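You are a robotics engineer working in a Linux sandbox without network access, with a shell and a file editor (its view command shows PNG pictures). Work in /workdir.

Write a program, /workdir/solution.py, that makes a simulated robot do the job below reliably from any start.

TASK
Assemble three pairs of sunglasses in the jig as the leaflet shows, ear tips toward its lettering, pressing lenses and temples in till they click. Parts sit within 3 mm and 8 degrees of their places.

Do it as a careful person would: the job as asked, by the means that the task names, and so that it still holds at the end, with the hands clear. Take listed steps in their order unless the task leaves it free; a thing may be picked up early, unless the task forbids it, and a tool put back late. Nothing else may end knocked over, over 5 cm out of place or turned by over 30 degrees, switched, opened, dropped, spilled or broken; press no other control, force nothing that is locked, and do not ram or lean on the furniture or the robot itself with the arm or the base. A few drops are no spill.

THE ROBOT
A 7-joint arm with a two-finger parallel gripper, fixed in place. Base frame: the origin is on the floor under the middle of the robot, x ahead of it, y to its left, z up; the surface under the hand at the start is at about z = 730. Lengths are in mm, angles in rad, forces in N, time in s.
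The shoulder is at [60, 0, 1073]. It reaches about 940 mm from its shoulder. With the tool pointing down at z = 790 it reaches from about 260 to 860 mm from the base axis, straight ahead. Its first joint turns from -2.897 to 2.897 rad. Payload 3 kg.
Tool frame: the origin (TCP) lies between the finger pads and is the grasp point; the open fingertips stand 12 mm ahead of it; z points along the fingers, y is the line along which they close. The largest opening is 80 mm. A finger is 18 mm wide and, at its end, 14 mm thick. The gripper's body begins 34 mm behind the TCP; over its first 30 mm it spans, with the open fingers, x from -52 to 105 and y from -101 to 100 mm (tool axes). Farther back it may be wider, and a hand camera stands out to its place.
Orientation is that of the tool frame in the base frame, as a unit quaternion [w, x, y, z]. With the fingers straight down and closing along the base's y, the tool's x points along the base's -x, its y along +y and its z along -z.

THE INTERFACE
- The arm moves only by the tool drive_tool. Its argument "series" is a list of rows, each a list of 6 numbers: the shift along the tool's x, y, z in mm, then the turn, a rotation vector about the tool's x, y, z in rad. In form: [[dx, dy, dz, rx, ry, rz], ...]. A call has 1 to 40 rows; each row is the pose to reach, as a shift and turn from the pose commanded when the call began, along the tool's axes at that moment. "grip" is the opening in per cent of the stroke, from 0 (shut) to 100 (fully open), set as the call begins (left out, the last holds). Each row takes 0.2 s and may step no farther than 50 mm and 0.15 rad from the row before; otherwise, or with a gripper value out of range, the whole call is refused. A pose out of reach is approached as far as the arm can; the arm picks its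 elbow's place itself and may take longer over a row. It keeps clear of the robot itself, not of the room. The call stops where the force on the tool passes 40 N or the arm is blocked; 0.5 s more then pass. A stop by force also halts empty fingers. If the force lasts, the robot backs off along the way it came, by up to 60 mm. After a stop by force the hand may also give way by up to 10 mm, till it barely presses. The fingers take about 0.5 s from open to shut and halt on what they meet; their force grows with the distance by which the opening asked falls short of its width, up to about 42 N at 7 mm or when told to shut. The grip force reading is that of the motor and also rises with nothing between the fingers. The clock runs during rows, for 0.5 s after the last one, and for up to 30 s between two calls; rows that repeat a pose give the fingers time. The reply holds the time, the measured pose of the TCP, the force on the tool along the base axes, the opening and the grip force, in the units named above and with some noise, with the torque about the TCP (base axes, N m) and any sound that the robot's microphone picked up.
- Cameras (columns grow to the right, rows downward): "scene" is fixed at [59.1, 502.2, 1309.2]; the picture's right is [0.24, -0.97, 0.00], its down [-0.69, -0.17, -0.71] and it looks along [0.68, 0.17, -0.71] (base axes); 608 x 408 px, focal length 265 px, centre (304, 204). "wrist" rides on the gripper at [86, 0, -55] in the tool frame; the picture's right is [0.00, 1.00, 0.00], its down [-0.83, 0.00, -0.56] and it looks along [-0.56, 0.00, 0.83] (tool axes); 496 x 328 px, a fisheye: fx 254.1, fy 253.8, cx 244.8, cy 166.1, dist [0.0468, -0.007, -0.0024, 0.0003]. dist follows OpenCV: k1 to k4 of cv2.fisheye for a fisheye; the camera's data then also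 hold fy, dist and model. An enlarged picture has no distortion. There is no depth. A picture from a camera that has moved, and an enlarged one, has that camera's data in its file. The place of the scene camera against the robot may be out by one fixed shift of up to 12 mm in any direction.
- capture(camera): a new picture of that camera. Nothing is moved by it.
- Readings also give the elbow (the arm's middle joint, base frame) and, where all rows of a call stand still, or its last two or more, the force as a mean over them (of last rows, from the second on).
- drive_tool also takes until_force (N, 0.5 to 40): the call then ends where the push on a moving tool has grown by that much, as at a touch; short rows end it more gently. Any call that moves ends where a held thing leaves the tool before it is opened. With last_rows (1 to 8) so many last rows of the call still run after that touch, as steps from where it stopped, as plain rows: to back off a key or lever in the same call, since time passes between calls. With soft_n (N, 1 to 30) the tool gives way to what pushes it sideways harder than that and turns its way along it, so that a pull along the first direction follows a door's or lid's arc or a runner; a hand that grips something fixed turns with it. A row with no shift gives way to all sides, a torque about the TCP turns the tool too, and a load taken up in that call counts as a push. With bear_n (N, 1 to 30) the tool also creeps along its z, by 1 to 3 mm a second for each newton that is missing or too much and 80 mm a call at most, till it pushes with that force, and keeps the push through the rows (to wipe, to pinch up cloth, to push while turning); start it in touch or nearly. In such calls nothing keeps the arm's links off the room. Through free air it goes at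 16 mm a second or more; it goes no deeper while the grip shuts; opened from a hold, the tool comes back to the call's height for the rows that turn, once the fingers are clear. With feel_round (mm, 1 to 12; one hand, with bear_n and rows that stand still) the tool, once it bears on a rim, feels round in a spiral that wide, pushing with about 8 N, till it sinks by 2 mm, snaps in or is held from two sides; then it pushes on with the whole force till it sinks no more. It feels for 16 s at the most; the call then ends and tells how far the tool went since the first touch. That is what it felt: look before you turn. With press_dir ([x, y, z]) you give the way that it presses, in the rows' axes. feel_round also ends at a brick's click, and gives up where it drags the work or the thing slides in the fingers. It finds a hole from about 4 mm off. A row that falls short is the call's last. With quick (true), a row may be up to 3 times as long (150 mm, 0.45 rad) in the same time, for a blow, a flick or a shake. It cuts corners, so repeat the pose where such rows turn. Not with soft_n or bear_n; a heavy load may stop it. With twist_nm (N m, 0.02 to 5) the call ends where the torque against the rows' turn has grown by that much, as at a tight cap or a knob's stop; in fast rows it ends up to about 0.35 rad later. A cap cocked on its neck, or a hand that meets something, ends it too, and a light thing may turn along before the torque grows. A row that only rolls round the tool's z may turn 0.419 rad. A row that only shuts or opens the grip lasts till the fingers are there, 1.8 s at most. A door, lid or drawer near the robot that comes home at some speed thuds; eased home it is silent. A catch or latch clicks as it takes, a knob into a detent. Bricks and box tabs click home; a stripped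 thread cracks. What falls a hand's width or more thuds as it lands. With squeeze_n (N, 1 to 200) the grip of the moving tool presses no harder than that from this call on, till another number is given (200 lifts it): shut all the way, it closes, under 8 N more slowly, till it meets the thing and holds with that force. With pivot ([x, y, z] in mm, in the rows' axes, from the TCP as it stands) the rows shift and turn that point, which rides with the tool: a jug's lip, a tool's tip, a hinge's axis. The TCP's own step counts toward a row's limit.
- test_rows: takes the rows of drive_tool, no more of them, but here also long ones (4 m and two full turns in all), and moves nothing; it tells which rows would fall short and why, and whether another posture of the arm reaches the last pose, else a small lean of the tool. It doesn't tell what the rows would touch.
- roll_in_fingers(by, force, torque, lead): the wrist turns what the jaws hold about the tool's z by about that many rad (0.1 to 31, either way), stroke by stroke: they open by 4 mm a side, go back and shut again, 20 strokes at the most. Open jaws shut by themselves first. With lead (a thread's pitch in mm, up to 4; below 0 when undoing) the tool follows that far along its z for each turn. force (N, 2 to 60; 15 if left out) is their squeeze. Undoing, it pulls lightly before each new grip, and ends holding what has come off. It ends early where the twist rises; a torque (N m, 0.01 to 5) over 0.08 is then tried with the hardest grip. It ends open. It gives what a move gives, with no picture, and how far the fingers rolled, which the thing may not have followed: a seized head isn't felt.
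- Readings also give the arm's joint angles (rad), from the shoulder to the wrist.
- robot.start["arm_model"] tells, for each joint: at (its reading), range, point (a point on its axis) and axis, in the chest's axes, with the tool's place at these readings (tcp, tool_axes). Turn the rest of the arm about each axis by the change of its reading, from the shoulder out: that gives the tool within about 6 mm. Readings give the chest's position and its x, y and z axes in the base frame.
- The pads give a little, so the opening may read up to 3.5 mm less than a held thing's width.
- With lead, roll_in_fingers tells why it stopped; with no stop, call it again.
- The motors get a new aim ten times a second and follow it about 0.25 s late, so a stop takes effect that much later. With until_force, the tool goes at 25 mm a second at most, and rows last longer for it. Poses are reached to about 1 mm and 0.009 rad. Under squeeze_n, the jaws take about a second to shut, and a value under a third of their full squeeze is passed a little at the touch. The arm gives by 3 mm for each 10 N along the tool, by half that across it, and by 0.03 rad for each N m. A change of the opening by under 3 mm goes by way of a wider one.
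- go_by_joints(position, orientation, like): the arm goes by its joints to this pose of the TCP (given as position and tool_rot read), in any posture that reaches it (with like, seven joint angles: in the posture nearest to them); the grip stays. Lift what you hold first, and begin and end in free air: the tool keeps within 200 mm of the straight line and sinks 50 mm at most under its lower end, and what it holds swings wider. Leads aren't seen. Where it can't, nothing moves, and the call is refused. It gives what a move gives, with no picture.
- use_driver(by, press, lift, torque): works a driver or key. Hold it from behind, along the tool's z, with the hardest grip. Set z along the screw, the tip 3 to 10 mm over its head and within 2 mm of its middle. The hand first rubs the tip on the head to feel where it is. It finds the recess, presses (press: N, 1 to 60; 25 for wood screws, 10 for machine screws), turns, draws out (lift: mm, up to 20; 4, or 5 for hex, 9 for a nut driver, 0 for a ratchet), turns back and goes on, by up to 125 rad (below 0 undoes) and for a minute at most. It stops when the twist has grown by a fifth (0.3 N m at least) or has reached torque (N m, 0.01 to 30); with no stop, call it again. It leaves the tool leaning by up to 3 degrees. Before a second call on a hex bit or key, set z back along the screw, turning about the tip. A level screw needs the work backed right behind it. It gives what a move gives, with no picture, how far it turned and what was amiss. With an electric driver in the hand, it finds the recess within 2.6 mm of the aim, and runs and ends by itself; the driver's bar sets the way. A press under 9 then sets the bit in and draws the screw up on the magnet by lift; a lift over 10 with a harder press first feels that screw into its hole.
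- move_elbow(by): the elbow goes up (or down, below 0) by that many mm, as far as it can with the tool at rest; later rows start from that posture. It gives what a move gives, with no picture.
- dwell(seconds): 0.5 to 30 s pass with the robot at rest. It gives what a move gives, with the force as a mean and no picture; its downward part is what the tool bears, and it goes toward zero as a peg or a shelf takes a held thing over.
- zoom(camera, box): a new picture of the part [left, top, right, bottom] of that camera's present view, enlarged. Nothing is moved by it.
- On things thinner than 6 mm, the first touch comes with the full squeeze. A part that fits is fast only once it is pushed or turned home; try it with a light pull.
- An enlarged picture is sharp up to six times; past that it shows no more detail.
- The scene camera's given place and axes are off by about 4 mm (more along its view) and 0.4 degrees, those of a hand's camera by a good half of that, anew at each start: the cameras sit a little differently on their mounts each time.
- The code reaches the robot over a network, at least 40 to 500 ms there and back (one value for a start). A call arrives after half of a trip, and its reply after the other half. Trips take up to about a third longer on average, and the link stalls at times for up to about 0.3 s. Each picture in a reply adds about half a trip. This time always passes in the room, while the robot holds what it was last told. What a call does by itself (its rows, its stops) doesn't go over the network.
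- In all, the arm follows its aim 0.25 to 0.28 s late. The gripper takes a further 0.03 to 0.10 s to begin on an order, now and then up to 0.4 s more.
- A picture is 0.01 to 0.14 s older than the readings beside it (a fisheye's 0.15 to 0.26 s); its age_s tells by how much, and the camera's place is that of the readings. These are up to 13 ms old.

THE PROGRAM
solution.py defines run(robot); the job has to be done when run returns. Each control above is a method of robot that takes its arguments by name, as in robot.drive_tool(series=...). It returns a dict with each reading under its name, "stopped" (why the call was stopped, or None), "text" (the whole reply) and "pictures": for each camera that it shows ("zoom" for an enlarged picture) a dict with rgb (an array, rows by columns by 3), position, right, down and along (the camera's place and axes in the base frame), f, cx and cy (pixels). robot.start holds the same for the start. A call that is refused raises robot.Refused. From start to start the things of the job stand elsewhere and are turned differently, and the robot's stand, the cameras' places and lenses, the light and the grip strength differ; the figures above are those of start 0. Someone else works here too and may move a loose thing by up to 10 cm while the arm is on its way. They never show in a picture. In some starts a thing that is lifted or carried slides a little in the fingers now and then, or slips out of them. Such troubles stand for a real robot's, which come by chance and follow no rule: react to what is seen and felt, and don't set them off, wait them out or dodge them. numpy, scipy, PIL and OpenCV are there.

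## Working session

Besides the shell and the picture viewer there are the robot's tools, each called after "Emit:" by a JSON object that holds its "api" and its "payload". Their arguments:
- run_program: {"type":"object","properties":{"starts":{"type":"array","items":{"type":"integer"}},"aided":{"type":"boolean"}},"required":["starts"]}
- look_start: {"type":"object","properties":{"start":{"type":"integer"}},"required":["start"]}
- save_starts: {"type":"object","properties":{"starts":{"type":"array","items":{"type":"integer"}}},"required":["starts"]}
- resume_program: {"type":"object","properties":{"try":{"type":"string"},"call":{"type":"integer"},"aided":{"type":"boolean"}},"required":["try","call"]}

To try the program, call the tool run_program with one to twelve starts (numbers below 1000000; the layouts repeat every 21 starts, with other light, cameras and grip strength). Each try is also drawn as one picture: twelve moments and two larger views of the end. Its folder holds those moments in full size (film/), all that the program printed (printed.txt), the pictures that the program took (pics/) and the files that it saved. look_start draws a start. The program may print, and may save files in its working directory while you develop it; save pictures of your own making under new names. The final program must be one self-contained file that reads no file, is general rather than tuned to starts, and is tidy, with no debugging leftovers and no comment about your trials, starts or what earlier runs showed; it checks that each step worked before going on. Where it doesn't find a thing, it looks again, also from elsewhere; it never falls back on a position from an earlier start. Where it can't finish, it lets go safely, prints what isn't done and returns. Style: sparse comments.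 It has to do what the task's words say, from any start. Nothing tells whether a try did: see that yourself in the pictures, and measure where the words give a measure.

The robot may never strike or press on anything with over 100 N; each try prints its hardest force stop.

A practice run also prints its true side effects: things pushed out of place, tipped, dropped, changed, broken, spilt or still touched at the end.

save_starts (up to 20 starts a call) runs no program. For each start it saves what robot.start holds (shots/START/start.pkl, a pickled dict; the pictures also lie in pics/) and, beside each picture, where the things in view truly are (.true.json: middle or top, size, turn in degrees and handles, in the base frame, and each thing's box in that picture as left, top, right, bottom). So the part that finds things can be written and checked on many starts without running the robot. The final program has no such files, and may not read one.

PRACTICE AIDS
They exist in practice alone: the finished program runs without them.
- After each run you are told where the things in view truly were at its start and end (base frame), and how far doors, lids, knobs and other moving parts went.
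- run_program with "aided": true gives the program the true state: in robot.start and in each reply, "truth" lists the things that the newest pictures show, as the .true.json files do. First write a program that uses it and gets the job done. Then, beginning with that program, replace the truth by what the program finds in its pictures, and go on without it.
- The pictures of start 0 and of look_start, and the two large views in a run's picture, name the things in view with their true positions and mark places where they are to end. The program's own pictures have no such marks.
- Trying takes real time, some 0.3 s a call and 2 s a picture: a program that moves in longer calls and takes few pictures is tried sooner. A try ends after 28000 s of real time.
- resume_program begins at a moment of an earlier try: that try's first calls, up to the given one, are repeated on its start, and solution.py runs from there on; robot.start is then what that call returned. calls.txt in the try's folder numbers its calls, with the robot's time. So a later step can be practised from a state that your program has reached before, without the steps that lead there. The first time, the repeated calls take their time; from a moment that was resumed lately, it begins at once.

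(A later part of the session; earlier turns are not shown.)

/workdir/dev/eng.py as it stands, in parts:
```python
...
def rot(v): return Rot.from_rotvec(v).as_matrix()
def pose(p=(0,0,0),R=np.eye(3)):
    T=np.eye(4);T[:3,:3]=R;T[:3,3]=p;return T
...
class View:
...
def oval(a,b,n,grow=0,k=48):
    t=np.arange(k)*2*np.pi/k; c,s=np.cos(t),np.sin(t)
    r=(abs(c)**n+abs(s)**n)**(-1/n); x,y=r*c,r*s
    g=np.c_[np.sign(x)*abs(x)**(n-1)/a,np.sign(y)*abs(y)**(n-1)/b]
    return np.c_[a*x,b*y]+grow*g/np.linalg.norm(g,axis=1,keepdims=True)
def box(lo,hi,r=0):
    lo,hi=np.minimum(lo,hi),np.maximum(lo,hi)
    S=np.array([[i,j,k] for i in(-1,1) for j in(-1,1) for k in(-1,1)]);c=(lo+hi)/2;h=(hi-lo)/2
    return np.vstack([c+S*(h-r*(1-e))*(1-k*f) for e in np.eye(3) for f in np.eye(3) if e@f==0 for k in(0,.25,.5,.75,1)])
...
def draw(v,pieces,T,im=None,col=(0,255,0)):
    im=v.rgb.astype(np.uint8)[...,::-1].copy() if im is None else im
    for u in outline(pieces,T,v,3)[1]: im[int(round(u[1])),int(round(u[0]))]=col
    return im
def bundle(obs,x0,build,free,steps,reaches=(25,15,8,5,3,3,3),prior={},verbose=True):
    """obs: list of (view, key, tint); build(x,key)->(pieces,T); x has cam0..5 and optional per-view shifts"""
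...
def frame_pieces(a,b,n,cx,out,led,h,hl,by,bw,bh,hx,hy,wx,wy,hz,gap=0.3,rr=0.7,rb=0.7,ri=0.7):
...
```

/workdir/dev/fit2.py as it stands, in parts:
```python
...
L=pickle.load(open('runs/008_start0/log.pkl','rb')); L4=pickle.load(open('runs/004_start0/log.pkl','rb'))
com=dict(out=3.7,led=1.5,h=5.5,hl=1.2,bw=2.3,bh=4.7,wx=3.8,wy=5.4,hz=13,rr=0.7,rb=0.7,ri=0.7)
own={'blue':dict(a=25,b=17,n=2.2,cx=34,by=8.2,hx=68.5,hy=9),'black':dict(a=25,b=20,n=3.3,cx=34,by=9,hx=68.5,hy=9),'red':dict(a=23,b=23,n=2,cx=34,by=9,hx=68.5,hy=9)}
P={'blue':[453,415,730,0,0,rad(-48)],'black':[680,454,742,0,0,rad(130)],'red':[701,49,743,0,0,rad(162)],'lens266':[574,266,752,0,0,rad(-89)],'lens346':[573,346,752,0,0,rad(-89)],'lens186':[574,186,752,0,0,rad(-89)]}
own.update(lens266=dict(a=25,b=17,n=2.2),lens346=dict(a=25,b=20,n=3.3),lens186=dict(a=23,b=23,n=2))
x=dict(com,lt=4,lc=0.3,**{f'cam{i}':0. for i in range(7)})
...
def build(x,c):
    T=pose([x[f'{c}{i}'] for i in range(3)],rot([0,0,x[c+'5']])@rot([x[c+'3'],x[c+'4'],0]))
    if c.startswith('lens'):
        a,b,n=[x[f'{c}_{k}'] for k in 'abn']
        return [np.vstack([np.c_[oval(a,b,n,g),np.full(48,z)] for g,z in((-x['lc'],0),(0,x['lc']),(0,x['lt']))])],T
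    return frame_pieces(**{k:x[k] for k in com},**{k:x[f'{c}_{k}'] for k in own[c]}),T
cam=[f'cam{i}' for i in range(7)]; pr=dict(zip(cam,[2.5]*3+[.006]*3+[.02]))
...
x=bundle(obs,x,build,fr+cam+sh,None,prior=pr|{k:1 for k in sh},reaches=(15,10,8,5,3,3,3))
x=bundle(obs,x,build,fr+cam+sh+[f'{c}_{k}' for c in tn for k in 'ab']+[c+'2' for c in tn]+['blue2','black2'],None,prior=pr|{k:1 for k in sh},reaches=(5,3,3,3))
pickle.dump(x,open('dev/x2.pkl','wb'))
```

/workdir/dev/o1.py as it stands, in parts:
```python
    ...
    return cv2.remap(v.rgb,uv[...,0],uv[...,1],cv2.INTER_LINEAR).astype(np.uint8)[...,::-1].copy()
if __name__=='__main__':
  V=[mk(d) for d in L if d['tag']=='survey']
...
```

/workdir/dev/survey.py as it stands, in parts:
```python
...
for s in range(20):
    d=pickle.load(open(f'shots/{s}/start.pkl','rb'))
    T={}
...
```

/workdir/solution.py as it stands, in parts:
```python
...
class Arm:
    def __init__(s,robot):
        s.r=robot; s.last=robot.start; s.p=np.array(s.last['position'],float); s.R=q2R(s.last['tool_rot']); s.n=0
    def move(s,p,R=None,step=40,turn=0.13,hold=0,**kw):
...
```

View /workdir/view/a.png

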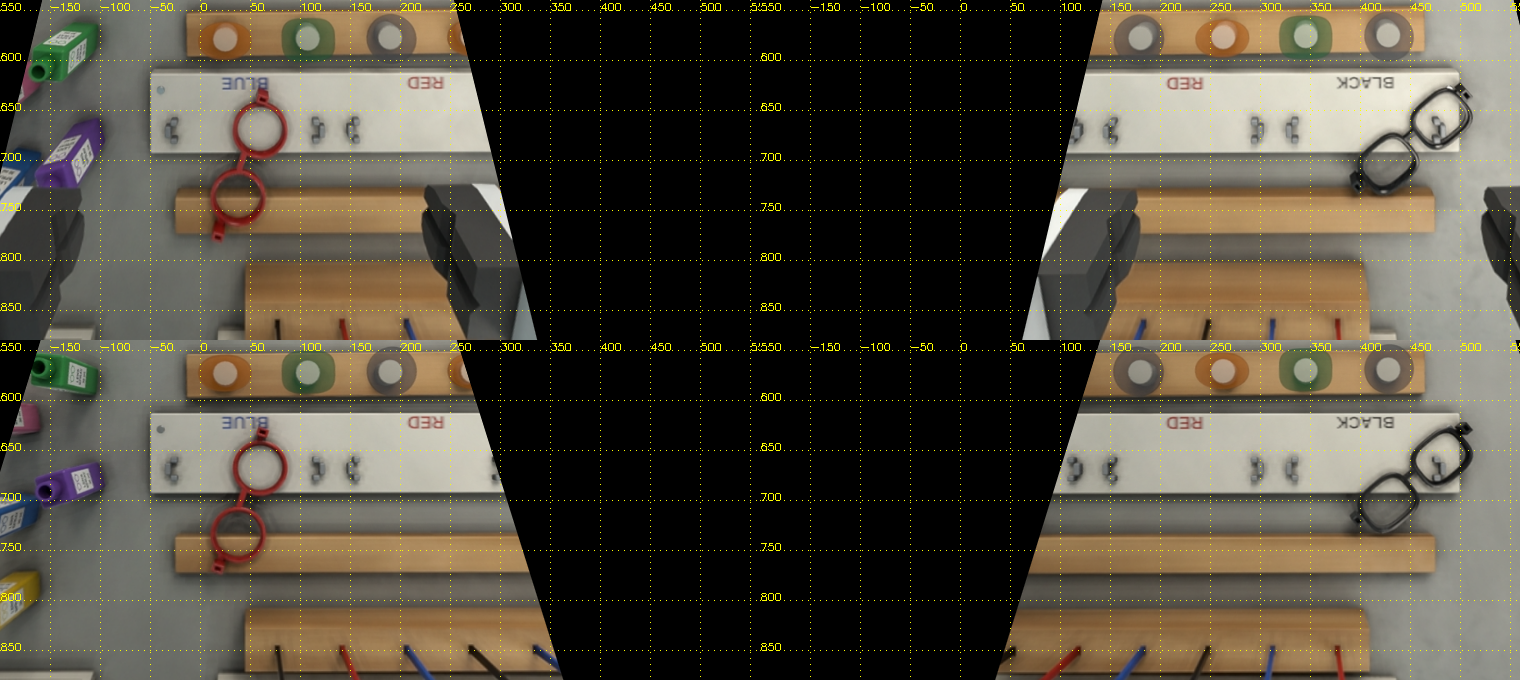

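```bash
cd /workdir; python3 - <<'E'
s=open('dev/eng.py').read()
a=s.index("    g=np.c_[np.sign"); b=s.index("def box")
s=s[:a]+"    return np.c_[(a+grow)*x,(b+grow)*y]\n"+s[b:]
open('dev/eng.py','w').write(s)
s=open('dev/fit2.py').read()
s=s.replace("+['blue2','black2']","").replace("[.02]","[.00001]").replace("gap=","gap=").replace("return frame_pieces(","return frame_pieces(gap=1,").replace("com=dict(out=3.7,led=1.5,h=5.5,hl=1.2,bw=2.3","com=dict(out=4.2,led=1.,h=5.,hl=1.2,bw=2.5").replace("cx=34,","cx=34.5,").replace("by=9","by=8").replace("lens266=dict(a=25,b=17,n=2.2),lens346=dict(a=25,b=20,n=3.3),lens186=dict(a=23,b=23","lens266=dict(a=25.5,b=17.5,n=2.2),lens346=dict(a=25.5,b=20.5,n=3.3),lens186=dict(a=23.5,b=23.5")
open('dev/fit2.py','w').write(s)
E
python3 dev/fit2.py | tail -1 | cut -c380-
cat > dev/fit3.py <<'E'
from eng import *
L=pickle.load(open('runs/008_start0/log.pkl','rb')); L4=pickle.load(open('runs/004_start0/log.pkl','rb')); x=pickle.load(open('dev/x2.pkl','rb'))
x={k:v for k,v in x.items() if 'cam' in k}
x.update(x=670.,y=225.,yaw=0.,sx=9.,sy=69.5,sw=3.,sl=3.3,ey=76.,ew=3.,el=6.,h=7.,r=1.2,pitch=180.,x0=-57.,x1=23.,y1=275.,y0=-275.)
def build(x,k):
    T=pose([x['x'],x['y'],742],rot([0,0,x['yaw']]))
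    if k: return [box([x['x0'],x['y0'],-12],[x['x1'],x['y1'],0],.8)]+[box([x['x0'],y,-12],[x['x1'],y+20,0],.8) for y in range(-260,250,20)],T
    P=[]
    for c in(-1,0,1):
        for s in(-1,1):
            o=np.array([0,c*x['pitch'],0])
            P.append(o+box([-x['el'],s*x['ey']-x['ew'],-x['r']],[x['el'],s*x['ey']+x['ew'],x['h']],x['r']))
            for t in(-1,1): P.append(o+box([t*x['sx']-x['sw'],s*x['sy']-x['sl'],-x['r']],[t*x['sx']+x['sw'],s*x['sy']+x['sl'],x['h']],x['r']))
    return P,T
V=[View(d) for d in L+L4 if d['tag']=='pins']
x=bundle([(v,0,'grey') for v in V],x,build,['x','y','yaw'],None,reaches=(15,8,5))
f='sx sy sw sl ey ew el h r pitch'.split()
x=bundle([(v,0,'grey') for v in V],x,build,['x','y','yaw']+f,None,reaches=(8,5,5,3,3),prior={k:1 for k in f})
x=bundle([(v,1,'white') for v in V],x,build,['x0','x1','y0','y1'],None,reaches=(8,5,5,3,3))
ims=[draw(v,*build(x,1),draw(v,*build(x,0))) for v in V]
W=[View(d) for d in L+L4 if d['tag'].startswith('temple')]
ys=[135,195,255]*3+[315,375,375,375]
tc={135:'red',195:'blue',255:'black',315:'blue',375:'red'}
K=[(0,40,3.5),(0,100,3),(-3,112,3),(-11,125,3.5),(-22,135,3.5)]
for i,k in enumerate(K): x.update({f'kx{i}':float(k[0]),f'kz{i}':float(k[1]),f'kw{i}':float(k[2])})
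x['th']=2.
for y in tc: x.update({f'tx{y}':835.,f'ty{y}':float(y),f'tp{y}':-0.03,f'tr{y}':0.})
def tb(x,y):
    C=np.array([[x[f'kx{i}'],x[f'kz{i}']] for i in range(len(K))]); d=np.diff(C,axis=0); d/=np.linalg.norm(d,axis=1)[:,None]; t=np.vstack([d[:1],d[1:]+d[:-1],d[-1:]]); t/=np.linalg.norm(t,axis=1)[:,None]
    S=[np.array([[c[0]+a*x[f'kw{i}']*tt[1],b*x['th'],c[1]-a*x[f'kw{i}']*tt[0]] for a in(-1,1) for b in(-1,1)]) for i,(c,tt) in enumerate(zip(C,t))]
    return [np.vstack([a+(b-a)*u for u in np.linspace(0,1,20)]) for a,b in zip(S,S[1:])],pose([x[f'tx{y}'],x[f'ty{y}'],735],rot([x[f'tr{y}'],x[f'tp{y}'],0]))
obs=[(v,y,tc[y]) for v,y in zip(W,ys)]+[(W[10],315,'blue'),(W[10],255,'black')]
f=[f't{a}{y}' for a in 'xypr' for y in tc]
x=bundle(obs,x,tb,f,None,reaches=(25,15,8),verbose=False)
g=[f'k{a}{i}' for a in'xzw' for i in range(len(K)) if f'{a}{i}' not in('x0','x1','z0')]+['th']
x=bundle(obs,x,tb,f+g,None,reaches=(25,25,15,15,8,8,5,3,3),prior={k:2 for k in g})
t=[draw(v,*tb(x,y)) for v,y,_ in obs]
cv2.imwrite('view/a.png',np.vstack([np.hstack([ims[0],ims[8],ims[9]]),np.hstack([t[2],t[10],t[11]])]))
E
python3 dev/fit3.py
```

```text
 'cam2': 2.16, 'cam3': 0.0047, 'cam4': -0.0028, 'cam5': 0.002, 'cam6': -0.0, 'out': 4.24, 'led': 1.04, 'h': 4.5, 'hl': 1.63, 'bw': 2.72, 'bh': 4.06, 'wx': 3.85, 'wy': 5.44, 'hz': 12.81, 'rr': 0.23, 'rb': 0.89, 'ri': 0.11, 'blue_n': 2.21, 'blue_cx': 34.64, 'blue_by': 7.9, 'blue_hx': 68.96, 'blue_hy': 9.11, 'black_n': 3.19, 'black_cx': 34.59, 'black_by': 7.68, 'black_hx': 68.79, 'black_hy': 9.01, 'red_n': 1.99, 'red_cx': 34.61, 'red_by': 7.64, 'red_hx': 68.81, 'red_hy': 9.08, 'lens266_n': 2.21, 'lens346_n': 3.24, 'lens186_n': 1.99, 'lt': 4.08, 'lc': 0.87, 'lens266_a': 25.62, 'lens266_b': 17.56, 'lens346_a': 25.57, 'lens346_b': 20.57, 'lens186_a':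 23.54, 'lens186_b': 23.68, 'lens2662': 752.35, 'lens3462': 752.25, 'lens1862': 752.39}
med mm [0.65, 0.34, 0.46, 0.42, 0.5, 0.35, 0.38, 0.57, 0.44, 0.28]
{'x': 668.76, 'y': 224.78, 'yaw': 0.0002}
med mm [0.55, 0.25, 0.17, 0.17, 0.28, 0.18, 0.2, 0.23, 0.18, 0.16]
{'x': 669.63, 'y': 224.94, 'yaw': 0.0001, 'sx': 9.08, 'sy': 70.04, 'sw': 3.9, 'sl': 3.73, 'ey': 75.82, 'ew': 3.51, 'el': 6.9, 'h': 5.02, 'r': 1.55, 'pitch': 180.13}
med mm [0.61, 0.24, 0.04, 0.09, 0.04, 0.35, 0.07, 0.26, 0.12, 0.03]
{'x0': -56.04, 'x1': 23.87, 'y0': -274.79, 'y1': 274.98}
med mm [0.08, 0.1, 0.17, 0.07, 0.03, 0.08, 0.19, 0.14, 0.07, 0.05, 0.11, 0.09, 0.06, 0.15, 0.27]
{'tx135': 833.87, 'tx195': 834.4, 'tx255': 834.58, 'tx315': 835.03, 'tx375': 824.33, 'ty135': 135.11, 'ty195': 194.97, 'ty255': 255.01, 'ty315': 314.92, 'ty375': 385.1, 'tp135': -0.029, 'tp195': -0.0314, 'tp255': -0.0314, 'tp315': -0.0329, 'tp375': 0.0478, 'tr135': -0.0006, 'tr195': -0.0012, 'tr255': -0.0009, 'tr315': -0.0012, 'tr375': 0.0682, 'kx2': -3.05, 'kx3': -11.79, 'kx4': -22.6, 'kz1': 99.16, 'kz2': 109.28, 'kz3': 122.99, 'kz4': 136.36, 'kw0': 3.03, 'kw1': 2.03, 'kw2': 2.48, 'kw3': 3.01, 'kw4': 2.91, 'th': 1.85}
```

View /workdir/view/a.png

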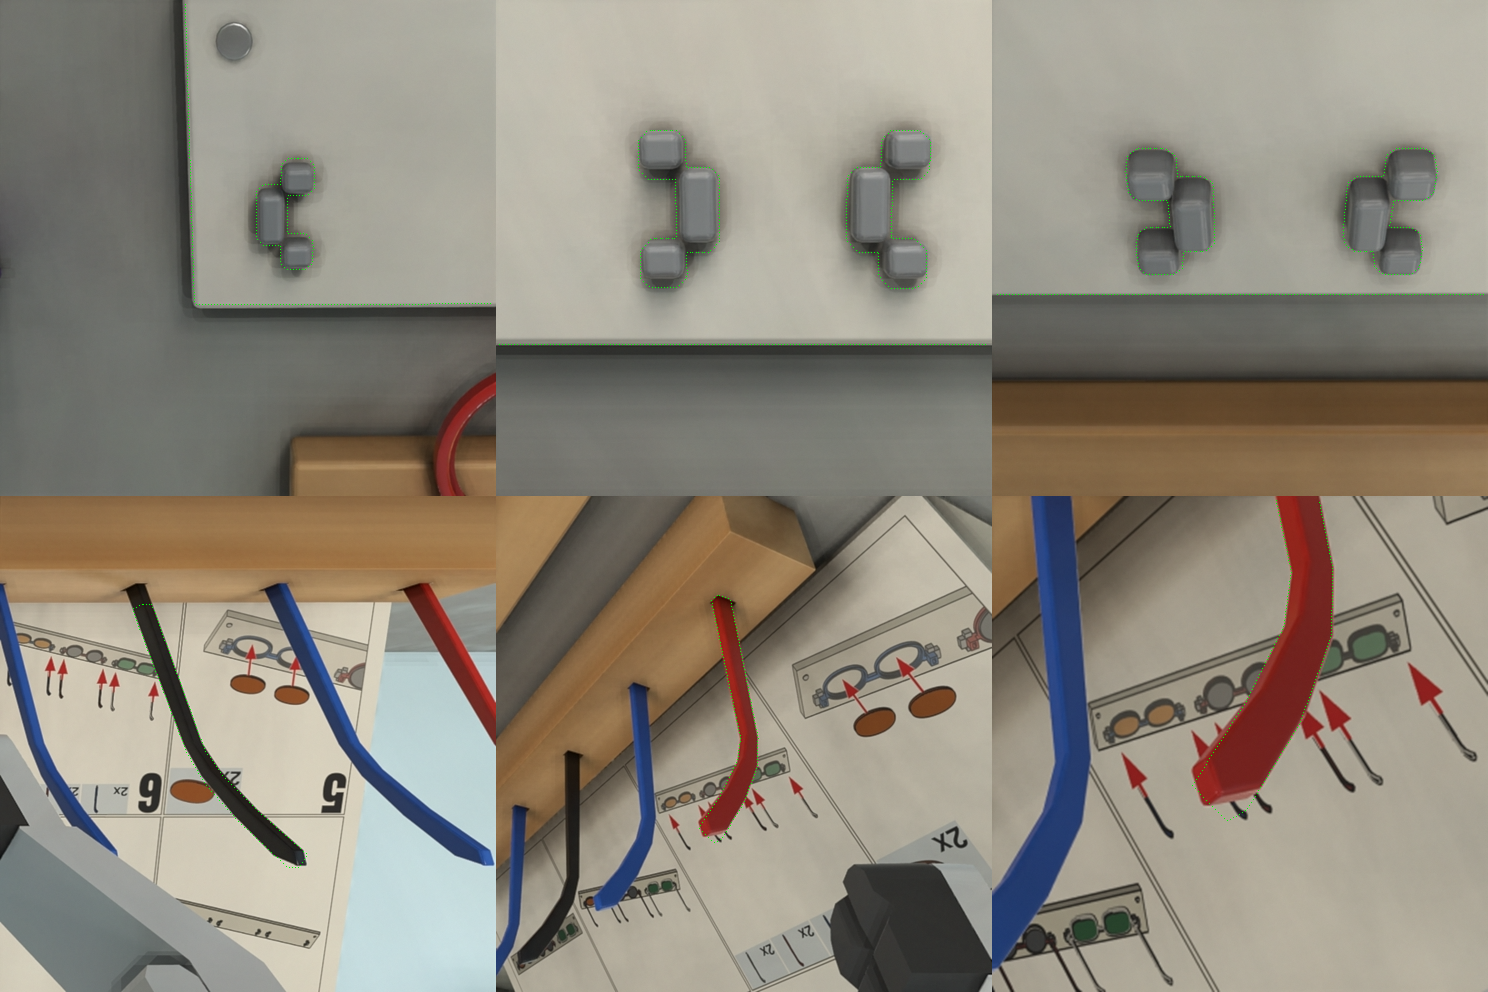

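```bash
cd /workdir; mkdir -p src; cat > src/a_geo.py <<'E'
"""Assemble three pairs of sunglasses: frame fronts into the jig, then lenses, then temples."""
import cv2
import numpy as np
from numpy.linalg import inv, norm
from scipy.ndimage import gaussian_filter1d, maximum_filter
from scipy.spatial import cKDTree
from scipy.spatial.transform import Rotation

# Part axes: x along the frame's width, y away from the jig's lettering, z up. Angles in degrees.
TABLE = 730.0
JIG_SIZE = (550.0, 80.0, 12.0)
STATIONS = {"black": (-180, 7, 0), "red": (0, 7, 0), "blue": (180, 7, 0)}
RIMS = {"black": (26, 21, 3.2), "red": (24, 24, 2.0), "blue": (26, 18, 2.2)}
LENS_TINTS = {"black": "green", "red": "grey", "blue": "orange"}
EYE, RIM_WALL, RIM_TOP, LEDGE = 34.5, 3.2, 4.8, 1.5
HINGE = np.array([68.7, 9.0, 13.0])
LENS_THICK, POST_TOP = 4.0, 22.0
TEMPLE_THICK = 3.6
# Along a temple: y, z and half width.
SPINE = np.array([[0, 10, 3.5], [0, 40, 3.0], [0, 99.2, 2.1], [-3.0, 109.3, 2.5],
                  [-11.8, 123.0, 3.0], [-22.6, 135.8, 2.9]])
SHOULDER = np.array([60.0, 0.0, 1073.0])
DOWN = np.diag([-1.0, 1.0, -1.0, 1.0])


# ---------------------------------------------------------------- poses

def pose(position=(0, 0, 0), axes=np.eye(3)):
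    T = np.eye(4)
    T[:3, :3], T[:3, 3] = axes, position
    return T


def shift(x=0.0, y=0.0, z=0.0):
    return pose((x, y, z))


def turn(x=0.0, y=0.0, z=0.0):
    return pose(axes=Rotation.from_rotvec([x, y, z], degrees=True).as_matrix())


def from_row(row):
    return pose(row[:3], Rotation.from_rotvec(row[3:]).as_matrix())


def to_row(T):
    return np.r_[T[:3, 3], Rotation.from_matrix(T[:3, :3]).as_rotvec()]


def carry(T, points):
    return np.asarray(points, float) @ T[:3, :3].T + T[:3, 3]


def apart(A, B):
    """Distance and angle between two poses."""
    row = to_row(inv(A) @ B)
    return norm(row[:3]), np.degrees(norm(row[3:]))


def near(A, B, distance, angle):
    d, a = apart(A, B)
    return d <= distance and a <= angle


def yaw_of(T):
    return np.degrees(np.arctan2(T[1, 0] - T[0, 1], T[0, 0] + T[1, 1]))


def tilt_of(T):
    return np.degrees(np.arccos(np.clip(T[2, 2], -1, 1)))


def levelled(T):
    return pose(T[:3, 3]) @ turn(z=yaw_of(T))


def wrapped(angle, period=360):
    return (angle + period / 2) % period - period / 2


# ---------------------------------------------------------------- shapes

class Shape:
    """A part as a union of convex pieces, with the tint that sets it off in pictures."""

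    def __init__(self, pieces, tint):
        self.points = np.vstack(pieces)
        self.cuts = np.cumsum([len(p) for p in pieces])[:-1]
        self.tint = tint

    def fill(self, pixels, size):
        mask = np.zeros(size, np.uint8)
        fixed = np.round(pixels.clip(-3e4, 3e4) * 16).astype(np.int32)
        for piece in np.split(fixed, self.cuts):
            cv2.fillConvexPoly(mask, cv2.convexHull(piece), 1, shift=4)
        return mask


def loft(a, b, count=12):
    return np.linspace(a, b, count).reshape(-1, 3)


def block(lo, hi, count=6):
    corners = np.stack(np.meshgrid(*zip(lo, hi), indexing="ij"), -1).astype(float)
    return np.vstack([loft(corners.take(0, k), corners.take(1, k), count) for k in range(3)])


def contour(colour, grow, z):
    a, b, n = RIMS[colour]
    t = np.linspace(0, 2 * np.pi, 48, endpoint=False)
    r = (abs(np.cos(t)) ** n + abs(np.sin(t)) ** n) ** (-1 / n)
    return np.c_[(a + grow) * r * np.cos(t), (b + grow) * r * np.sin(t), np.full(48, z)]


def frame_shape(colour):
    wall = [(0, 0), (RIM_WALL - 0.9, 0), (RIM_WALL, 0.9), (RIM_WALL, RIM_TOP - 0.6),
            (RIM_WALL - 0.6, RIM_TOP), (0.5, RIM_TOP), (0, RIM_TOP - 0.5)]
    ledge = [(0, 0), (-1.7, 0), (-2, 0.3), (-2, LEDGE), (0, LEDGE)]
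    half = []
    for profile in (wall, ledge):
        rings = np.array([contour(colour, *p) for p in profile]) + [EYE, 0, 0]
        half += [rings[:, [i - 1, i]].reshape(-1, 3) for i in range(48)]
    a = RIMS[colour][0]
    half += [block(HINGE - [3.75, 5.35, 13], HINGE + [3.75, 5.35, -0.2]),
             block((EYE + a - 1, 6.4, 0), (HINGE[0], 11.6, 4.2)),
             block((0, 5.1, 0), (EYE - a, 10.4, 4.1))]
    return Shape(half + [p * [-1, 1, 1] for p in half], colour)


def lens_shape(colour):
    profile = [(-1.3, 0), (-0.5, 0.9), (-0.5, LENS_THICK)]
    return Shape([np.vstack([contour(colour, *p) for p in profile])], LENS_TINTS[colour])


def temple_shape(colour, first=0, peg=True):
    along = np.gradient(SPINE[:, :2], axis=0)
    along[:3] = 0, 1
    along /= norm(along, axis=1, keepdims=True)
    cuts = [np.array([[sx * TEMPLE_THICK / 2, y + sy * w * t[1], z - sy * w * t[0]]
                      for sx in (-1, 1) for sy in (-1, 1)]) for (y, z, w), t in zip(SPINE, along)]
    pieces = [loft(a, b, 20) for a, b in zip(cuts[first:], cuts[first + 1:])]
    return Shape(pieces + [block((-1.3, -2.5, 0), (1.3, 2.5, 10))] * peg, colour)


def finger_shape(opening):
    y = opening / 2
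    root = np.array([[x, y + d, -9] for x in (-10, 10) for d in (8, 15.5)])
    half = [block((-9.5, y - 0.3, -10), (9.5, y + 14.5, 12)), loft(root, root * [1.2, 1, 1] + [0, 24, -26], 2)]
    return Shape(half + [p * [1, -1, 1] for p in half] + [block((-30, -100, -60), (28, 100, -35))], None)


FRAMES = {c: frame_shape(c) for c in STATIONS}
LENSES = {c: lens_shape(c) for c in STATIONS}
TEMPLES = {c: temple_shape(c) for c in STATIONS}
TEMPLE_TOPS = {c: temple_shape(c, 1, False) for c in STATIONS}
JIG = Shape([block((-274.8, -39.8, -0.5), (274.8, 39.8, -0.3), 200)], "white")

E
cat > src/b_vis.py <<'E'

# ---------------------------------------------------------------- pictures

def tinted(rgb, tint):
    """A measure that rises from the background to a part of this tint, whatever the light."""
    r, g, b = np.moveaxis(np.log(rgb + 12), -1, 0)
    if tint == "red":
        return r - g - (g - b).clip(0)
    if tint == "black":
        return -np.maximum(r, b)
    return {"blue": b - r, "green": 2 * (g - r), "orange": r - b, "grey": -r, "white": b}[tint]


def camera_pose(picture):
    axes = np.array([picture["right"], picture["down"], picture["along"]]).T
    return pose(picture["position"], Rotation.from_matrix(axes).as_matrix())


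class Mount:
    """The wrist camera in the tool frame: as given, and the measured error of that."""

    def __init__(self, given):
        self.given, self.error = given, np.eye(4)


class View:
    """An enlarged wrist picture."""

    def __init__(self, picture, mount, opening):
        self.rgb = np.asarray(picture["rgb"], np.float32)
        self.size = np.array(self.rgb.shape[1::-1])
        self.f, self.centre = picture["f"], np.array([picture["cx"], picture["cy"]]) - 0.5
        self.given, self.mount = camera_pose(picture), mount
        self.tool = self.given @ inv(mount.given)
        fingers = finger_shape(opening)
        self.clear = 1 - fingers.fill(self.project(carry(self.tool, fingers.points)), self.rgb.shape[:2])
        self.clear[:3] = self.clear[-3:] = self.clear[:, :3] = self.clear[:, -3:] = 0

    @property
    def camera(self):
        return self.given @ self.mount.error

    def project(self, points):
        q = carry(inv(self.camera), points)
        return self.centre + self.f * q[..., :2] / q[..., 2:].clip(1)

    def sample(self, grid):
        """Colours at a grid of points, and which of them the picture shows."""
        uv = self.project(grid).astype(np.float32)
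        return (cv2.remap(self.rgb, uv, None, cv2.INTER_LINEAR, borderMode=cv2.BORDER_REPLICATE),
                cv2.remap(self.clear, uv, None, cv2.INTER_NEAREST) > 0)

    def outline(self, shape, T):
        """Visible silhouette of a shape: points in its own frame, and outward normals in the picture."""
        M = inv(self.camera) @ T
        uv = self.project(carry(T, shape.points))
        lo, hi = np.maximum(uv.min(0) - 3, -5), np.minimum(uv.max(0) + 3, self.size + 5)
        fine = 4
        mask = shape.fill((uv - lo) * fine, ((hi - lo).clip(1) * fine).astype(int)[::-1])
        loops = [c[:, 0].astype(float) for c in cv2.findContours(mask, cv2.RETR_LIST, cv2.CHAIN_APPROX_NONE)[0]
                 if len(c) > 60]
        if not loops:
            return np.zeros((0, 3)), np.zeros((0, 2))
        at = np.vstack([gaussian_filter1d(c, 3, 0, mode="wrap")[::4 * fine] for c in loops]) / fine + lo
        way = np.vstack([gaussian_filter1d(c, 6, 0, order=1, mode="wrap")[::4 * fine] for c in loops])
        u, v = np.round(at).astype(int).clip(0, self.size - 1).T
        at, way = at[self.clear[v, u] > 0], way[self.clear[v, u] > 0]
        depth = carry(M, shape.points)[cKDTree(uv).query(at)[1], 2:]
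        points = carry(inv(M), np.c_[(at - self.centre) / self.f * depth, depth])
        return points, way[:, ::-1] * [-1, 1] / (norm(way, axis=1, keepdims=True) + 1e-9)

    def edges(self, at, normals, tint, reach):
        """Distance in pixels along each normal to the best edge, and that edge's weight."""
        s = np.arange(-reach - 4, reach + 4.1, 0.5)
        across = normals[:, ::-1] * [-1, 1]
        lines = [((at + k * across)[:, None] + s[:, None] * normals[:, None]).astype(np.float32) for k in (-1, 0, 1)]
        rgb = np.mean([cv2.remap(self.rgb, p, None, cv2.INTER_LINEAR, borderMode=cv2.BORDER_REPLICATE)
                       for p in lines], 0)
        fall = -2 * gaussian_filter1d(tinted(rgb, tint), 2, 1, order=1)
        step = norm(gaussian_filter1d(rgb, 1.6, 1, order=1), axis=2)
        merit = np.sqrt(fall.clip(0) * step) * np.exp(-0.5 * (s / reach) ** 2) * (abs(s) <= reach)
        k, i = np.arange(len(at)), merit.argmax(1).clip(4, len(s) - 5)
        weight = (fall[k, i] / 0.04).clip(0, 1)
        i += step[k[:, None], i[:, None] + np.arange(-2, 3)].argmax(1) - 2
        a, b, c = step[k, i - 1], step[k, i], step[k, i + 1]
        return s[i] + 0.25 * ((a - c) / np.minimum(a - 2 * b + c, -1e-6)).clip(-1, 1), weight


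def mismatch(view, shape, T, reach):
    """Edge offsets and weights of a posed shape, with their slopes in part pose and camera pose."""
    points, normals = view.outline(shape, T)
    if not len(points):
        return np.zeros(0), np.zeros(0), np.zeros((0, 6)), np.zeros((0, 6))
    offset, weight = view.edges(view.project(carry(T, points)), normals, shape.tint, reach)
    M = inv(view.camera) @ T
    q = carry(M, points)
    g = view.f / q[:, 2:] * np.c_[normals, -(normals * q[:, :2]).sum(1) / q[:, 2]]
    h = g @ M[:3, :3]
    return offset, weight, np.c_[h, np.cross(points, h)], -np.c_[g, np.cross(q, g)]


def robust_step(J, offset, weight, reach, drift, slack):
    prior, step = 1 / slack ** 2, np.zeros(J.shape[1])
    for _ in range(5):
        w = weight / (1 + ((J @ step - offset) / (reach / 4)) ** 2) / reach ** 2
        step = np.linalg.solve(J.T @ (J * w[:, None]) + np.diag(prior), J.T @ (w * offset) - prior * drift)
    return step


def in_radians(slack):
    return np.r_[slack[:3], np.radians(slack[3:])]


def fit(shape, guess, views, slack, reaches=(20, 12, 7, 4, 3, 3)):
    """Pose that lays the shape's outline on the pictures' edges, and the share of it that matches."""
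    T, slack = guess, in_radians(slack)
    for reach in reaches:
        offset, weight, J, _ = map(np.concatenate, zip(*(mismatch(v, shape, T, reach) for v in views)))
        if len(offset) < 15:
            return T, 0.0
        step = robust_step(J, offset, weight, reach, to_row(inv(guess) @ T), slack)
        T = T @ from_row(step)
    return T, match(shape, T, views)


def match(shape, T, views):
    offset, weight, J, _ = map(np.concatenate, zip(*(mismatch(v, shape, T, 6) for v in views)))
    if len(offset) < 15:
        return 0.0
    allowed = 0.8 + 0.25 * norm(J[:, :3], axis=1)
    return float(np.mean(weight * np.exp(-0.5 * (offset / allowed) ** 4)))


def calibrate(mount, sightings):
    """Refine the camera mount from parts (shape, pose, slack, views) seen from several sides."""
    guesses = [s[1] for s in sightings]
    poses = list(guesses)
    slack = np.concatenate([in_radians((3, 3, 3, 0.3, 0.3, 0.3))] + [in_radians(s[2]) for s in sightings])
    for reach in (25, 25, 15, 10, 6, 4, 3, 3):
        rows = []
        for k, (shape, _, _, views) in enumerate(sightings):
            for view in views:
                offset, weight, by_part, by_camera = mismatch(view, shape, poses[k], reach)
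                J = np.zeros((len(offset), len(slack)))
                J[:, :6], J[:, 6 * k + 6:6 * k + 12] = by_camera, by_part
                rows.append((J, offset, weight))
        drift = np.concatenate([to_row(mount.error)] + [to_row(inv(g) @ T) for g, T in zip(guesses, poses)])
        step = robust_step(*map(np.concatenate, zip(*rows)), reach, drift, slack).reshape(-1, 6)
        mount.error = mount.error @ from_row(step[0])
        poses = [T @ from_row(s) for T, s in zip(poses, step[1:])]
    return poses


def plane(xs, ys, z):
    return np.stack(np.broadcast_arrays(xs[:, None], ys[None], float(z)), -1)


def spot(shape, view, z, lies, cell=1.25, count=3):
    """Rough poses, best first, at which the shape may lie at height z in one of the given attitudes."""
    xs, ys = np.arange(200, 980, cell), np.arange(-700, 900, cell)
    shown = view.sample(plane(xs[::8], ys[::8], z))[1]
    if shown.sum() < 20:
        return []
    i, j = np.nonzero(shown)
    xs, ys = xs[8 * i.min():8 * i.max() + 1], ys[8 * j.min():8 * j.max() + 1]
    rgb, shown = view.sample(plane(xs, ys, z))
    gx, gy = np.gradient(cv2.GaussianBlur(tinted(rgb, shape.tint), None, 1.0))
    scale = shown / (np.hypot(gx, gy) + 0.04)
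    inflow = -(np.gradient(gx * scale, axis=0) + np.gradient(gy * scale, axis=1)).astype(np.float32)
    middle = (shape.points.min(0) + shape.points.max(0)) / 2
    best, which = np.full(inflow.shape, -1.0), np.zeros(inflow.shape, int)
    for k, lie in enumerate(lies):
        flat = carry(lie, shape.points - middle)[:, :2] / cell
        half = abs(flat).max(0).astype(int) + 4
        fine = shape.fill((flat + half + 0.5)[:, ::-1] * 4 - 0.5, 4 * (2 * half + 1)).astype(np.float32)
        stamp = cv2.GaussianBlur(cv2.resize(fine, None, fx=0.25, fy=0.25, interpolation=cv2.INTER_AREA), None, 0.7)
        stamp /= np.hypot(*np.gradient(stamp)).sum()
        score = cv2.filter2D(inflow, -1, stamp, borderType=cv2.BORDER_CONSTANT)
        which[score > best] = k
        best = np.maximum(best, score)
    peaks = sorted(zip(*np.nonzero(best == maximum_filter(best, int(20 / cell)))), key=lambda p: -best[p])
    return [(best[i, j], shift(xs[i], ys[j], z) @ lies[which[i, j]] @ pose(-middle)) for i, j in peaks[:count]]

E
cat > src/c_arm.py <<'E'

# ---------------------------------------------------------------- the arm

class Trouble(Exception):
    """A step did not work out."""


def hand_angles(T):
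    """Lean (about base x and y) and yaw of a tool pose, the yaw within the wrist's range."""
    upright = pose(axes=(T @ DOWN)[:3, :3])
    middle = 45 + np.degrees(np.arctan2(T[1, 3], T[0, 3] - SHOULDER[0]))
    yaw = middle + wrapped(yaw_of(upright) - middle)
    return np.r_[np.degrees(to_row(upright @ turn(z=-yaw))[3:5]), yaw]


def hand_pose(position, lean_x=0.0, lean_y=0.0, yaw=0.0):
    return pose(position) @ turn(lean_x, lean_y) @ turn(z=yaw) @ DOWN


def stretch(T):
    """Distance from shoulder to wrist that a tool pose needs; the arm is straight at 719."""
    d = carry(T, (0, 0, -207)) - SHOULDER
    along = d @ T[:3, 2]
    return np.hypot(along, norm(d - along * T[:3, 2]) - 88)


def in_reach(T, limit=708):
    bearing = np.degrees(np.arctan2(T[1, 3], T[0, 3] - SHOULDER[0]))
    return stretch(T) < limit and abs(hand_angles(T)[2] - bearing - 45) < 150


class Arm:
    def __init__(self, robot):
        self.robot = robot
        self.clicks = 0
        self.note(robot.start)
        self.aim = self.at
        self.fisheye = robot.start["pictures"]["wrist"]
        self.mount = Mount(inv(self.at) @ camera_pose(self.fisheye))

    def note(self, reply):
        w, x, y, z = reply["tool_rot"]
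        self.at = pose(reply["position"], Rotation.from_quat([x, y, z, w]).as_matrix())
        self.opening, self.joints = reply["gripper_width"], reply["joint angles"]
        self.force, self.stopped = np.array(reply["ft_force"]), reply["stopped"]
        self.clicks += "click" in reply["text"]

    def follow(self, poses, **options):
        rows = [to_row(inv(self.aim) @ T).tolist() for T in poses]
        reply = self.robot.drive_tool(series=rows, **options)
        self.note(reply)
        cut_short = self.stopped or "short" in reply["text"]
        self.aim = self.at if cut_short else poses[-1]
        return not cut_short

    def line(self, T, step=30.0, rest=0, **options):
        """Go straight to a pose; False where the move ended early."""
        a, b = (np.r_[P[:3, 3], hand_angles(P)] for P in (self.aim, T))
        count = int(max(norm((b - a)[:3]) / step, norm((b - a)[3:]) / 7.5)) + 1
        path = [hand_pose(v[:3], *v[3:]) for v in np.linspace(a, b, count + 1)[1:]] + [T] * rest
        return all(self.follow(path[i:i + 22], **options) for i in range(0, len(path), 22))

    def settle(self, T):
        """A short joint move, which ends nearer to its goal than rows do."""
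        x, y, z, w = Rotation.from_matrix(T[:3, :3]).as_quat().tolist()
        self.note(self.robot.go_by_joints(position=T[:3, 3].tolist(), orientation=[w, x, y, z], like=self.joints))
        self.aim = T

    def grip(self, opening, squeeze=200):
        self.follow([self.aim], grip=float(np.clip(opening / 0.8, 0, 100)), squeeze_n=squeeze)
        return self.opening

    def look(self, point, radius):
        """An enlarged picture of what lies within a radius of a point."""
        eye = self.fisheye
        q = carry(inv(self.at @ self.mount.given @ self.mount.error), point)
        angle = np.arctan2(norm(q[:2]), q[2])
        angle *= 1 + sum(k * angle ** (2 * i + 2) for i, k in enumerate(eye["dist"]))
        size = np.array(eye["rgb"].shape[1::-1])
        half = min(eye["f"] * np.arctan(radius / norm(q)), size[1] / 2)
        centre = ([eye["cx"], eye["cy"]] + eye["f"] * angle * q[:2] / (norm(q[:2]) + 1e-9)).clip(half, size - half)
        reply = self.robot.zoom(camera="wrist", box=np.r_[centre - half, centre + half].tolist())
        return View(reply["pictures"]["zoom"], self.mount, self.opening)

E
cat > dev/hook.py <<'E'

# ---- dev hook
import pickle as _pk, time as _tm
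class _Spy:
    def __init__(s, r):
        s.r = r; s.start = r.start; s.Refused = r.Refused; s.n = 0; s.f = open('trace.txt', 'w'); s.last = r.start; s.truth = r.start.get('truth')
        _pk.dump({k: v for k, v in r.start.items()}, open('start.pkl', 'wb'))
    def __getattr__(s, name):
        def call(**kw):
            s.n += 1
            try: r = getattr(s.r, name)(**kw)
            except s.r.Refused as e:
                print(s.n, name, 'REFUSED', e, file=s.f, flush=True); raise
            s.truth = r.get('truth')
            if name == 'zoom':
                z = dict(r['pictures']['zoom']); z['rgb'] = cv2.imencode('.jpg', z['rgb'], [1, 97, cv2.IMWRITE_JPEG_SAMPLING_FACTOR, cv2.IMWRITE_JPEG_SAMPLING_FACTOR_444])[1]
                with open('views.pkl', 'ab') as g: _pk.dump(dict(z, n=s.n, w=s.last['gripper_width'], truth=r.get('truth')), g)
                print(s.n, 'zoom', file=s.f, flush=True)
            elif 'position' in r:
                s.last = r
                ex = [l for l in r['text'].split('\n') if l.split(':')[0] not in ('clock', 'position', 'tool_rot', 'ft_force', 'wrist_torque', 'gripper_width', 'gripper_force', 'joint angles', 'elbow', 'chest position', 'chest axes', "joints allow a turn about the tool's z of")]
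                a = {k: (round(v, 1) if isinstance(v, float) else v) for k, v in kw.items() if k not in ('series', 'like', 'orientation', 'position')}
                tgt = np.round(kw['series'][-1][:3], 1).tolist() + [len(kw['series'])] if 'series' in kw else np.round(kw.get('position', 0), 1).tolist()
                print(s.n, name[:5], tgt, a or '', '->', r['position'], 'F', r['ft_force'], 'w', r['gripper_width'], r['gripper_force'], 't', r['clock'], ex or '', file=s.f, flush=True)
            return r
        return call
def log(*a): print('#', *a, file=SPY.f, flush=True)
def P6(T): return np.round(T[:3, 3], 2).tolist(), np.round(Rotation.from_matrix(T[:3, :3]).as_euler('ZYX', degrees=True), 2).tolist()
def truth(name): return [(t['centre'], t['yaw'], t['tilt'], t['foot_top_z']) for t in SPY.truth or [] if name in t['name']]
_run = run
def run(robot):
    global SPY
    SPY = _Spy(robot); t = _tm.process_time(); w = _tm.time()
    _run(SPY)
    log('cpu', _tm.process_time() - t, 'wall', _tm.time() - w)
E
cat > dev/exp1.py <<'E'
def run(robot):
    A=Arm(robot); A.mount.error=from_row(np.array([-0.72,1.75,2.5,0.0047,-0.0028,0.002]))
    # hand shape
    for yaw in (0,80):
        A.line(hand_pose((420,540,1150),0,0,yaw+10),grip=25)
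        c=robot.start['pictures']['scene']; q=carry(inv(camera_pose(c)),A.at[:3,3]+[0,0,50]); u=np.array([c['cx'],c['cy']])+c['f']*q[:2]/q[2]
        robot.zoom(camera='scene',box=[float(u[0]-135),max(0.,float(u[1]-90)),float(u[0]+135),float(u[1]+90)])
    J=shift(653.6,225,742)@turn(z=-90)
    F=shift(453.05,414.33,730)@turn(z=-48.1)
    G=turn(z=90)@DOWN
    g=F@shift(0,0,12.8)@G
    A.line(shift(z=60)@g,grip=50)
    F,s=fit(FRAMES['blue'],F,[A.look(F[:3,3],80)],(5,5,.1,.1,.1,5)); log('frame',P6(F),s)
    g=F@shift(0,0,12.8)@G
    A.line(shift(z=12)@g); A.settle(shift(z=8)@g); A.settle(g)
    A.look(F[:3,3],30)
    A.grip(0,20)
    v=A.look(F[:3,3],90); F2,s=fit(FRAMES['blue'],F,[v],(3,3,3,5,5,5)); log('gripped',P6(F2),s,P6(inv(v.tool)@F2))
    H=inv(A.at)@F2
    A.line(shift(z=45)@g,step=10)
    v=A.look(A.at[:3,3],90); F2,s=fit(FRAMES['blue'],A.at@H,[v],(3,3,3,5,5,5)); H=inv(v.tool)@F2; log('lifted',P6(F2),s,P6(H),truth('blue fr'))
    S=J@shift(*STATIONS['red'])
    A.line(shift(z=35)@S@inv(H)); A.line(shift(z=10)@S@inv(H)); A.settle(shift(z=7)@S@inv(H))
    v=A.look(A.at[:3,3],90); F2,s=fit(FRAMES['blue'],A.at@H,[v],(3,3,3,5,5,5)); H=inv(v.tool)@F2; log('over',P6(F2),s,P6(H),truth('blue fr'))
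    A.settle(shift(z=7)@S@inv(H))
    A.line(shift(z=-1.5)@S@inv(H),step=1.5,until_force=3,soft_n=30)
    A.grip(40); A.line(shift(z=60)@S@inv(H))
    F,s=fit(FRAMES['blue'],S,[A.look(S[:3,3],80)],(5,5,3,3,3,5)); log('placed',P6(inv(S)@F),s,truth('blue fr'))
    # lenses
    for L,side,yaw in((shift(573.4,265.7,752)@turn(z=-89.4),-1,180),(shift(576,25.8,752)@turn(z=-89.4),1,90)):
        G=shift(0,0,13.3)@turn(z=yaw)@DOWN
        A.line(shift(z=50)@L@G,grip=(35 if yaw==180 else 51)/.8+12)
        L,s=fit(LENSES['blue'],L,[A.look(L[:3,3],35)],(5,5,.1,.1,.1,5)); log('lens',P6(L),s)
        A.line(shift(z=10)@L@G); A.settle(shift(z=6)@L@G); A.settle(L@G)
        w=A.grip(0,15); H=inv(A.at)@L
        A.line(shift(z=20)@L@G,step=8)
        S=F@shift(side*EYE,0,LEDGE)
        A.line(shift(z=28)@S@inv(H)); A.line(shift(z=9)@S@inv(H)); A.settle(shift(z=6)@S@inv(H))
        v=A.look((A.at@H)[:3,3],35); L2,s=fit(LENSES['blue'],A.at@H,[v],(3,3,3,5,5,5)); log('lens in hand',P6(inv(H)@inv(v.tool)@L2),s); H=inv(v.tool)@L2
        A.settle(shift(z=6)@S@inv(H))
        A.line(shift(z=-2)@S@inv(H),step=1,until_force=3,soft_n=30); log('down',P6(inv(S)@A.at@H))
        A.look(S[:3,3],35)
        A.grip(w+8); A.line(shift(z=25)@A.aim)
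        v=A.look(S[:3,3],35); L2,s=fit(LENSES['blue'],S,[v],(3,3,3,5,5,5)); log('lens laid',P6(inv(S)@L2),s,truth('oval'))
        A.grip(0); T=S@shift(z=LENS_THICK+12)@turn(z=yaw)@DOWN
        A.line(shift(z=5)@T); A.settle(shift(z=3)@T)
        for d in(0,2,4,6,8):
            A.line(shift(z=-d)@T,step=1,rest=2)
        A.line(shift(z=50)@T); A.grip(60)
        v=A.look(S[:3,3],35); L2,s=fit(LENSES['blue'],S,[v],(3,3,3,5,5,5)); log('lens pressed',P6(inv(S)@L2),s,truth('oval'))
    # temple
    E=shift(834.5,195,735)@turn(y=-1.8)@turn(z=-90)
    G=shift(0,-5,114)@turn(z=90)@turn(y=-15)@DOWN
    A.line(hand_pose((700,195,910),0,-15),grip=20); A.line(E@G@shift(z=-50)); A.line(E@G@shift(z=-3),step=10,until_force=3); A.settle(E@G)
    A.look(A.at[:3,3],45)
    A.grip(0); H=inv(A.at)@E
    A.line(shift(z=50)@A.aim,step=8,soft_n=3)
    S=F@shift(*HINGE)
    A.line(shift(z=35)@S@inv(H)); A.line(shift(z=8)@S@inv(H)); A.settle(shift(z=5)@S@inv(H))
    log('temple',P6(A.at@H),truth('blue tem'))
    A.look(S[:3,3]+[0,0,8],15); A.look(S[:3,3]+[0,0,70],70); A.look(carry(A.at@H,(0,-15,127)),20)
E
cat src/[abc]*.py dev/exp1.py dev/hook.py > solution.py
cat > dev/vw.py <<'E'
import sys,pickle,cv2,numpy as np,glob
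def load(run):
    d=glob.glob(f'/workdir/runs/{run}*')[0]; V={}
    with open(d+'/views.pkl','rb') as f:
        while True:
            try: z=pickle.load(f)
            except EOFError: break
            z['rgb']=cv2.imdecode(z['rgb'],1); V[z['n']]=z
    return V,pickle.load(open(d+'/start.pkl','rb'))
if __name__=='__main__':
    V,_=load(sys.argv[1]); cols,h=int(sys.argv[2]),int(sys.argv[3]); ns=[]
    for a in sys.argv[4:] or ['0-9999']:
        lo,hi=(a.split('-')*2)[:2]; ns+=[n for n in V if int(lo)<=n<=int(hi)]
    w=max(int(V[n]['rgb'].shape[1]*h/V[n]['rgb'].shape[0]) for n in ns)
    M=np.zeros((-(-len(ns)//cols)*h,cols*w,3),np.uint8)
    for k,n in enumerate(ns):
        i=V[n]['rgb'][...,::-1]; i=cv2.resize(i,(int(i.shape[1]*h/i.shape[0]),h),interpolation=cv2.INTER_AREA); cv2.putText(i,str(n),(2,14),0,.5,(0,255,255))
        M[k//cols*h:k//cols*h+h,k%cols*w:k%cols*w+i.shape[1]]=i
    cv2.imwrite('/workdir/view/a.png',M)
E
```

```text
(no output)
```

Emit:
{"api": "run_program", "payload": {"starts": [0], "aided": true}}

```text
start 0: the program ran to its end; ended at 112 s after 92 calls; force stops 0; side effects: blue temple1 is still touched; picture: runs/009_start0/film.png
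truly, at the start (base frame, mm): black frame front middle [680.0, 454.0, 748.0], turned 130.0 degrees; red frame front middle [701.0, 49.0, 750.0], turned 162.0 degrees; blue frame front middle [453.0, 415.0, 736.0], turned -48.0 degrees; square sun lens middle [573.0, 346.0, 754.0], turned -89.0 degrees; square sun lens middle [575.0, 106.0, 754.0], turned -89.0 degrees; round sun lens middle [572.0, 426.0, 754.0], turned -89.0 degrees; round sun lens middle [574.0, 186.0, 754.0], turned -89.0 degrees; oval sun lens middle [574.0, 266.0, 754.0], turned -89.0 degrees; oval sun lens middle [576.0, 26.0, 754.0], turned -89.0 degrees; black temple middle [823.0, 255.0, 804.0], turned -90.0 degrees; black temple middle [823.0, 75.0, 804.0], turned -90.0 degrees; red temple middle [823.0, 375.0, 804.0], turned -90.0 degrees; red temple middle [823.0, 135.0, 804.0], turned -90.0 degrees; blue temple middle [823.0, 315.0, 804.0], turned -90.0 degrees; blue temple middle [823.0, 195.0, 804.0], turned -90.0 degrees; lens board middle [574.0, 226.0, 741.0], turned -89.0 degrees
truly, at the end (base frame, mm): black frame front middle [680.0, 454.0, 748.0], turned 130.0 degrees; red frame front middle [701.0, 49.0, 750.0], turned 162.0 degrees; blue frame front middle [660.0, 225.0, 748.0], turned -90.0 degrees; square sun lens middle [573.0, 346.0, 754.0], turned -89.0 degrees; square sun lens middle [575.0, 106.0, 754.0], turned -89.0 degrees; round sun lens middle [572.0, 426.0, 754.0], turned -89.0 degrees; round sun lens middle [574.0, 186.0, 754.0], turned -89.0 degrees; oval sun lens middle [660.0, 259.0, 746.0], turned -90.0 degrees; oval sun lens middle [660.0, 190.0, 746.0], turned -90.0 degrees; black temple middle [823.0, 255.0, 804.0], turned -90.0 degrees; black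 temple middle [823.0, 75.0, 804.0], turned -90.0 degrees; red temple middle [823.0, 375.0, 804.0], turned -90.0 degrees; red temple middle [823.0, 135.0, 804.0], turned -90.0 degrees; blue temple middle [823.0, 315.0, 804.0], turned -90.0 degrees; blue temple middle [661.0, 157.0, 830.0], turned -90.0 degrees; beech batten middle [755.0, 225.0, 737.0], turned -90.0 degrees
```

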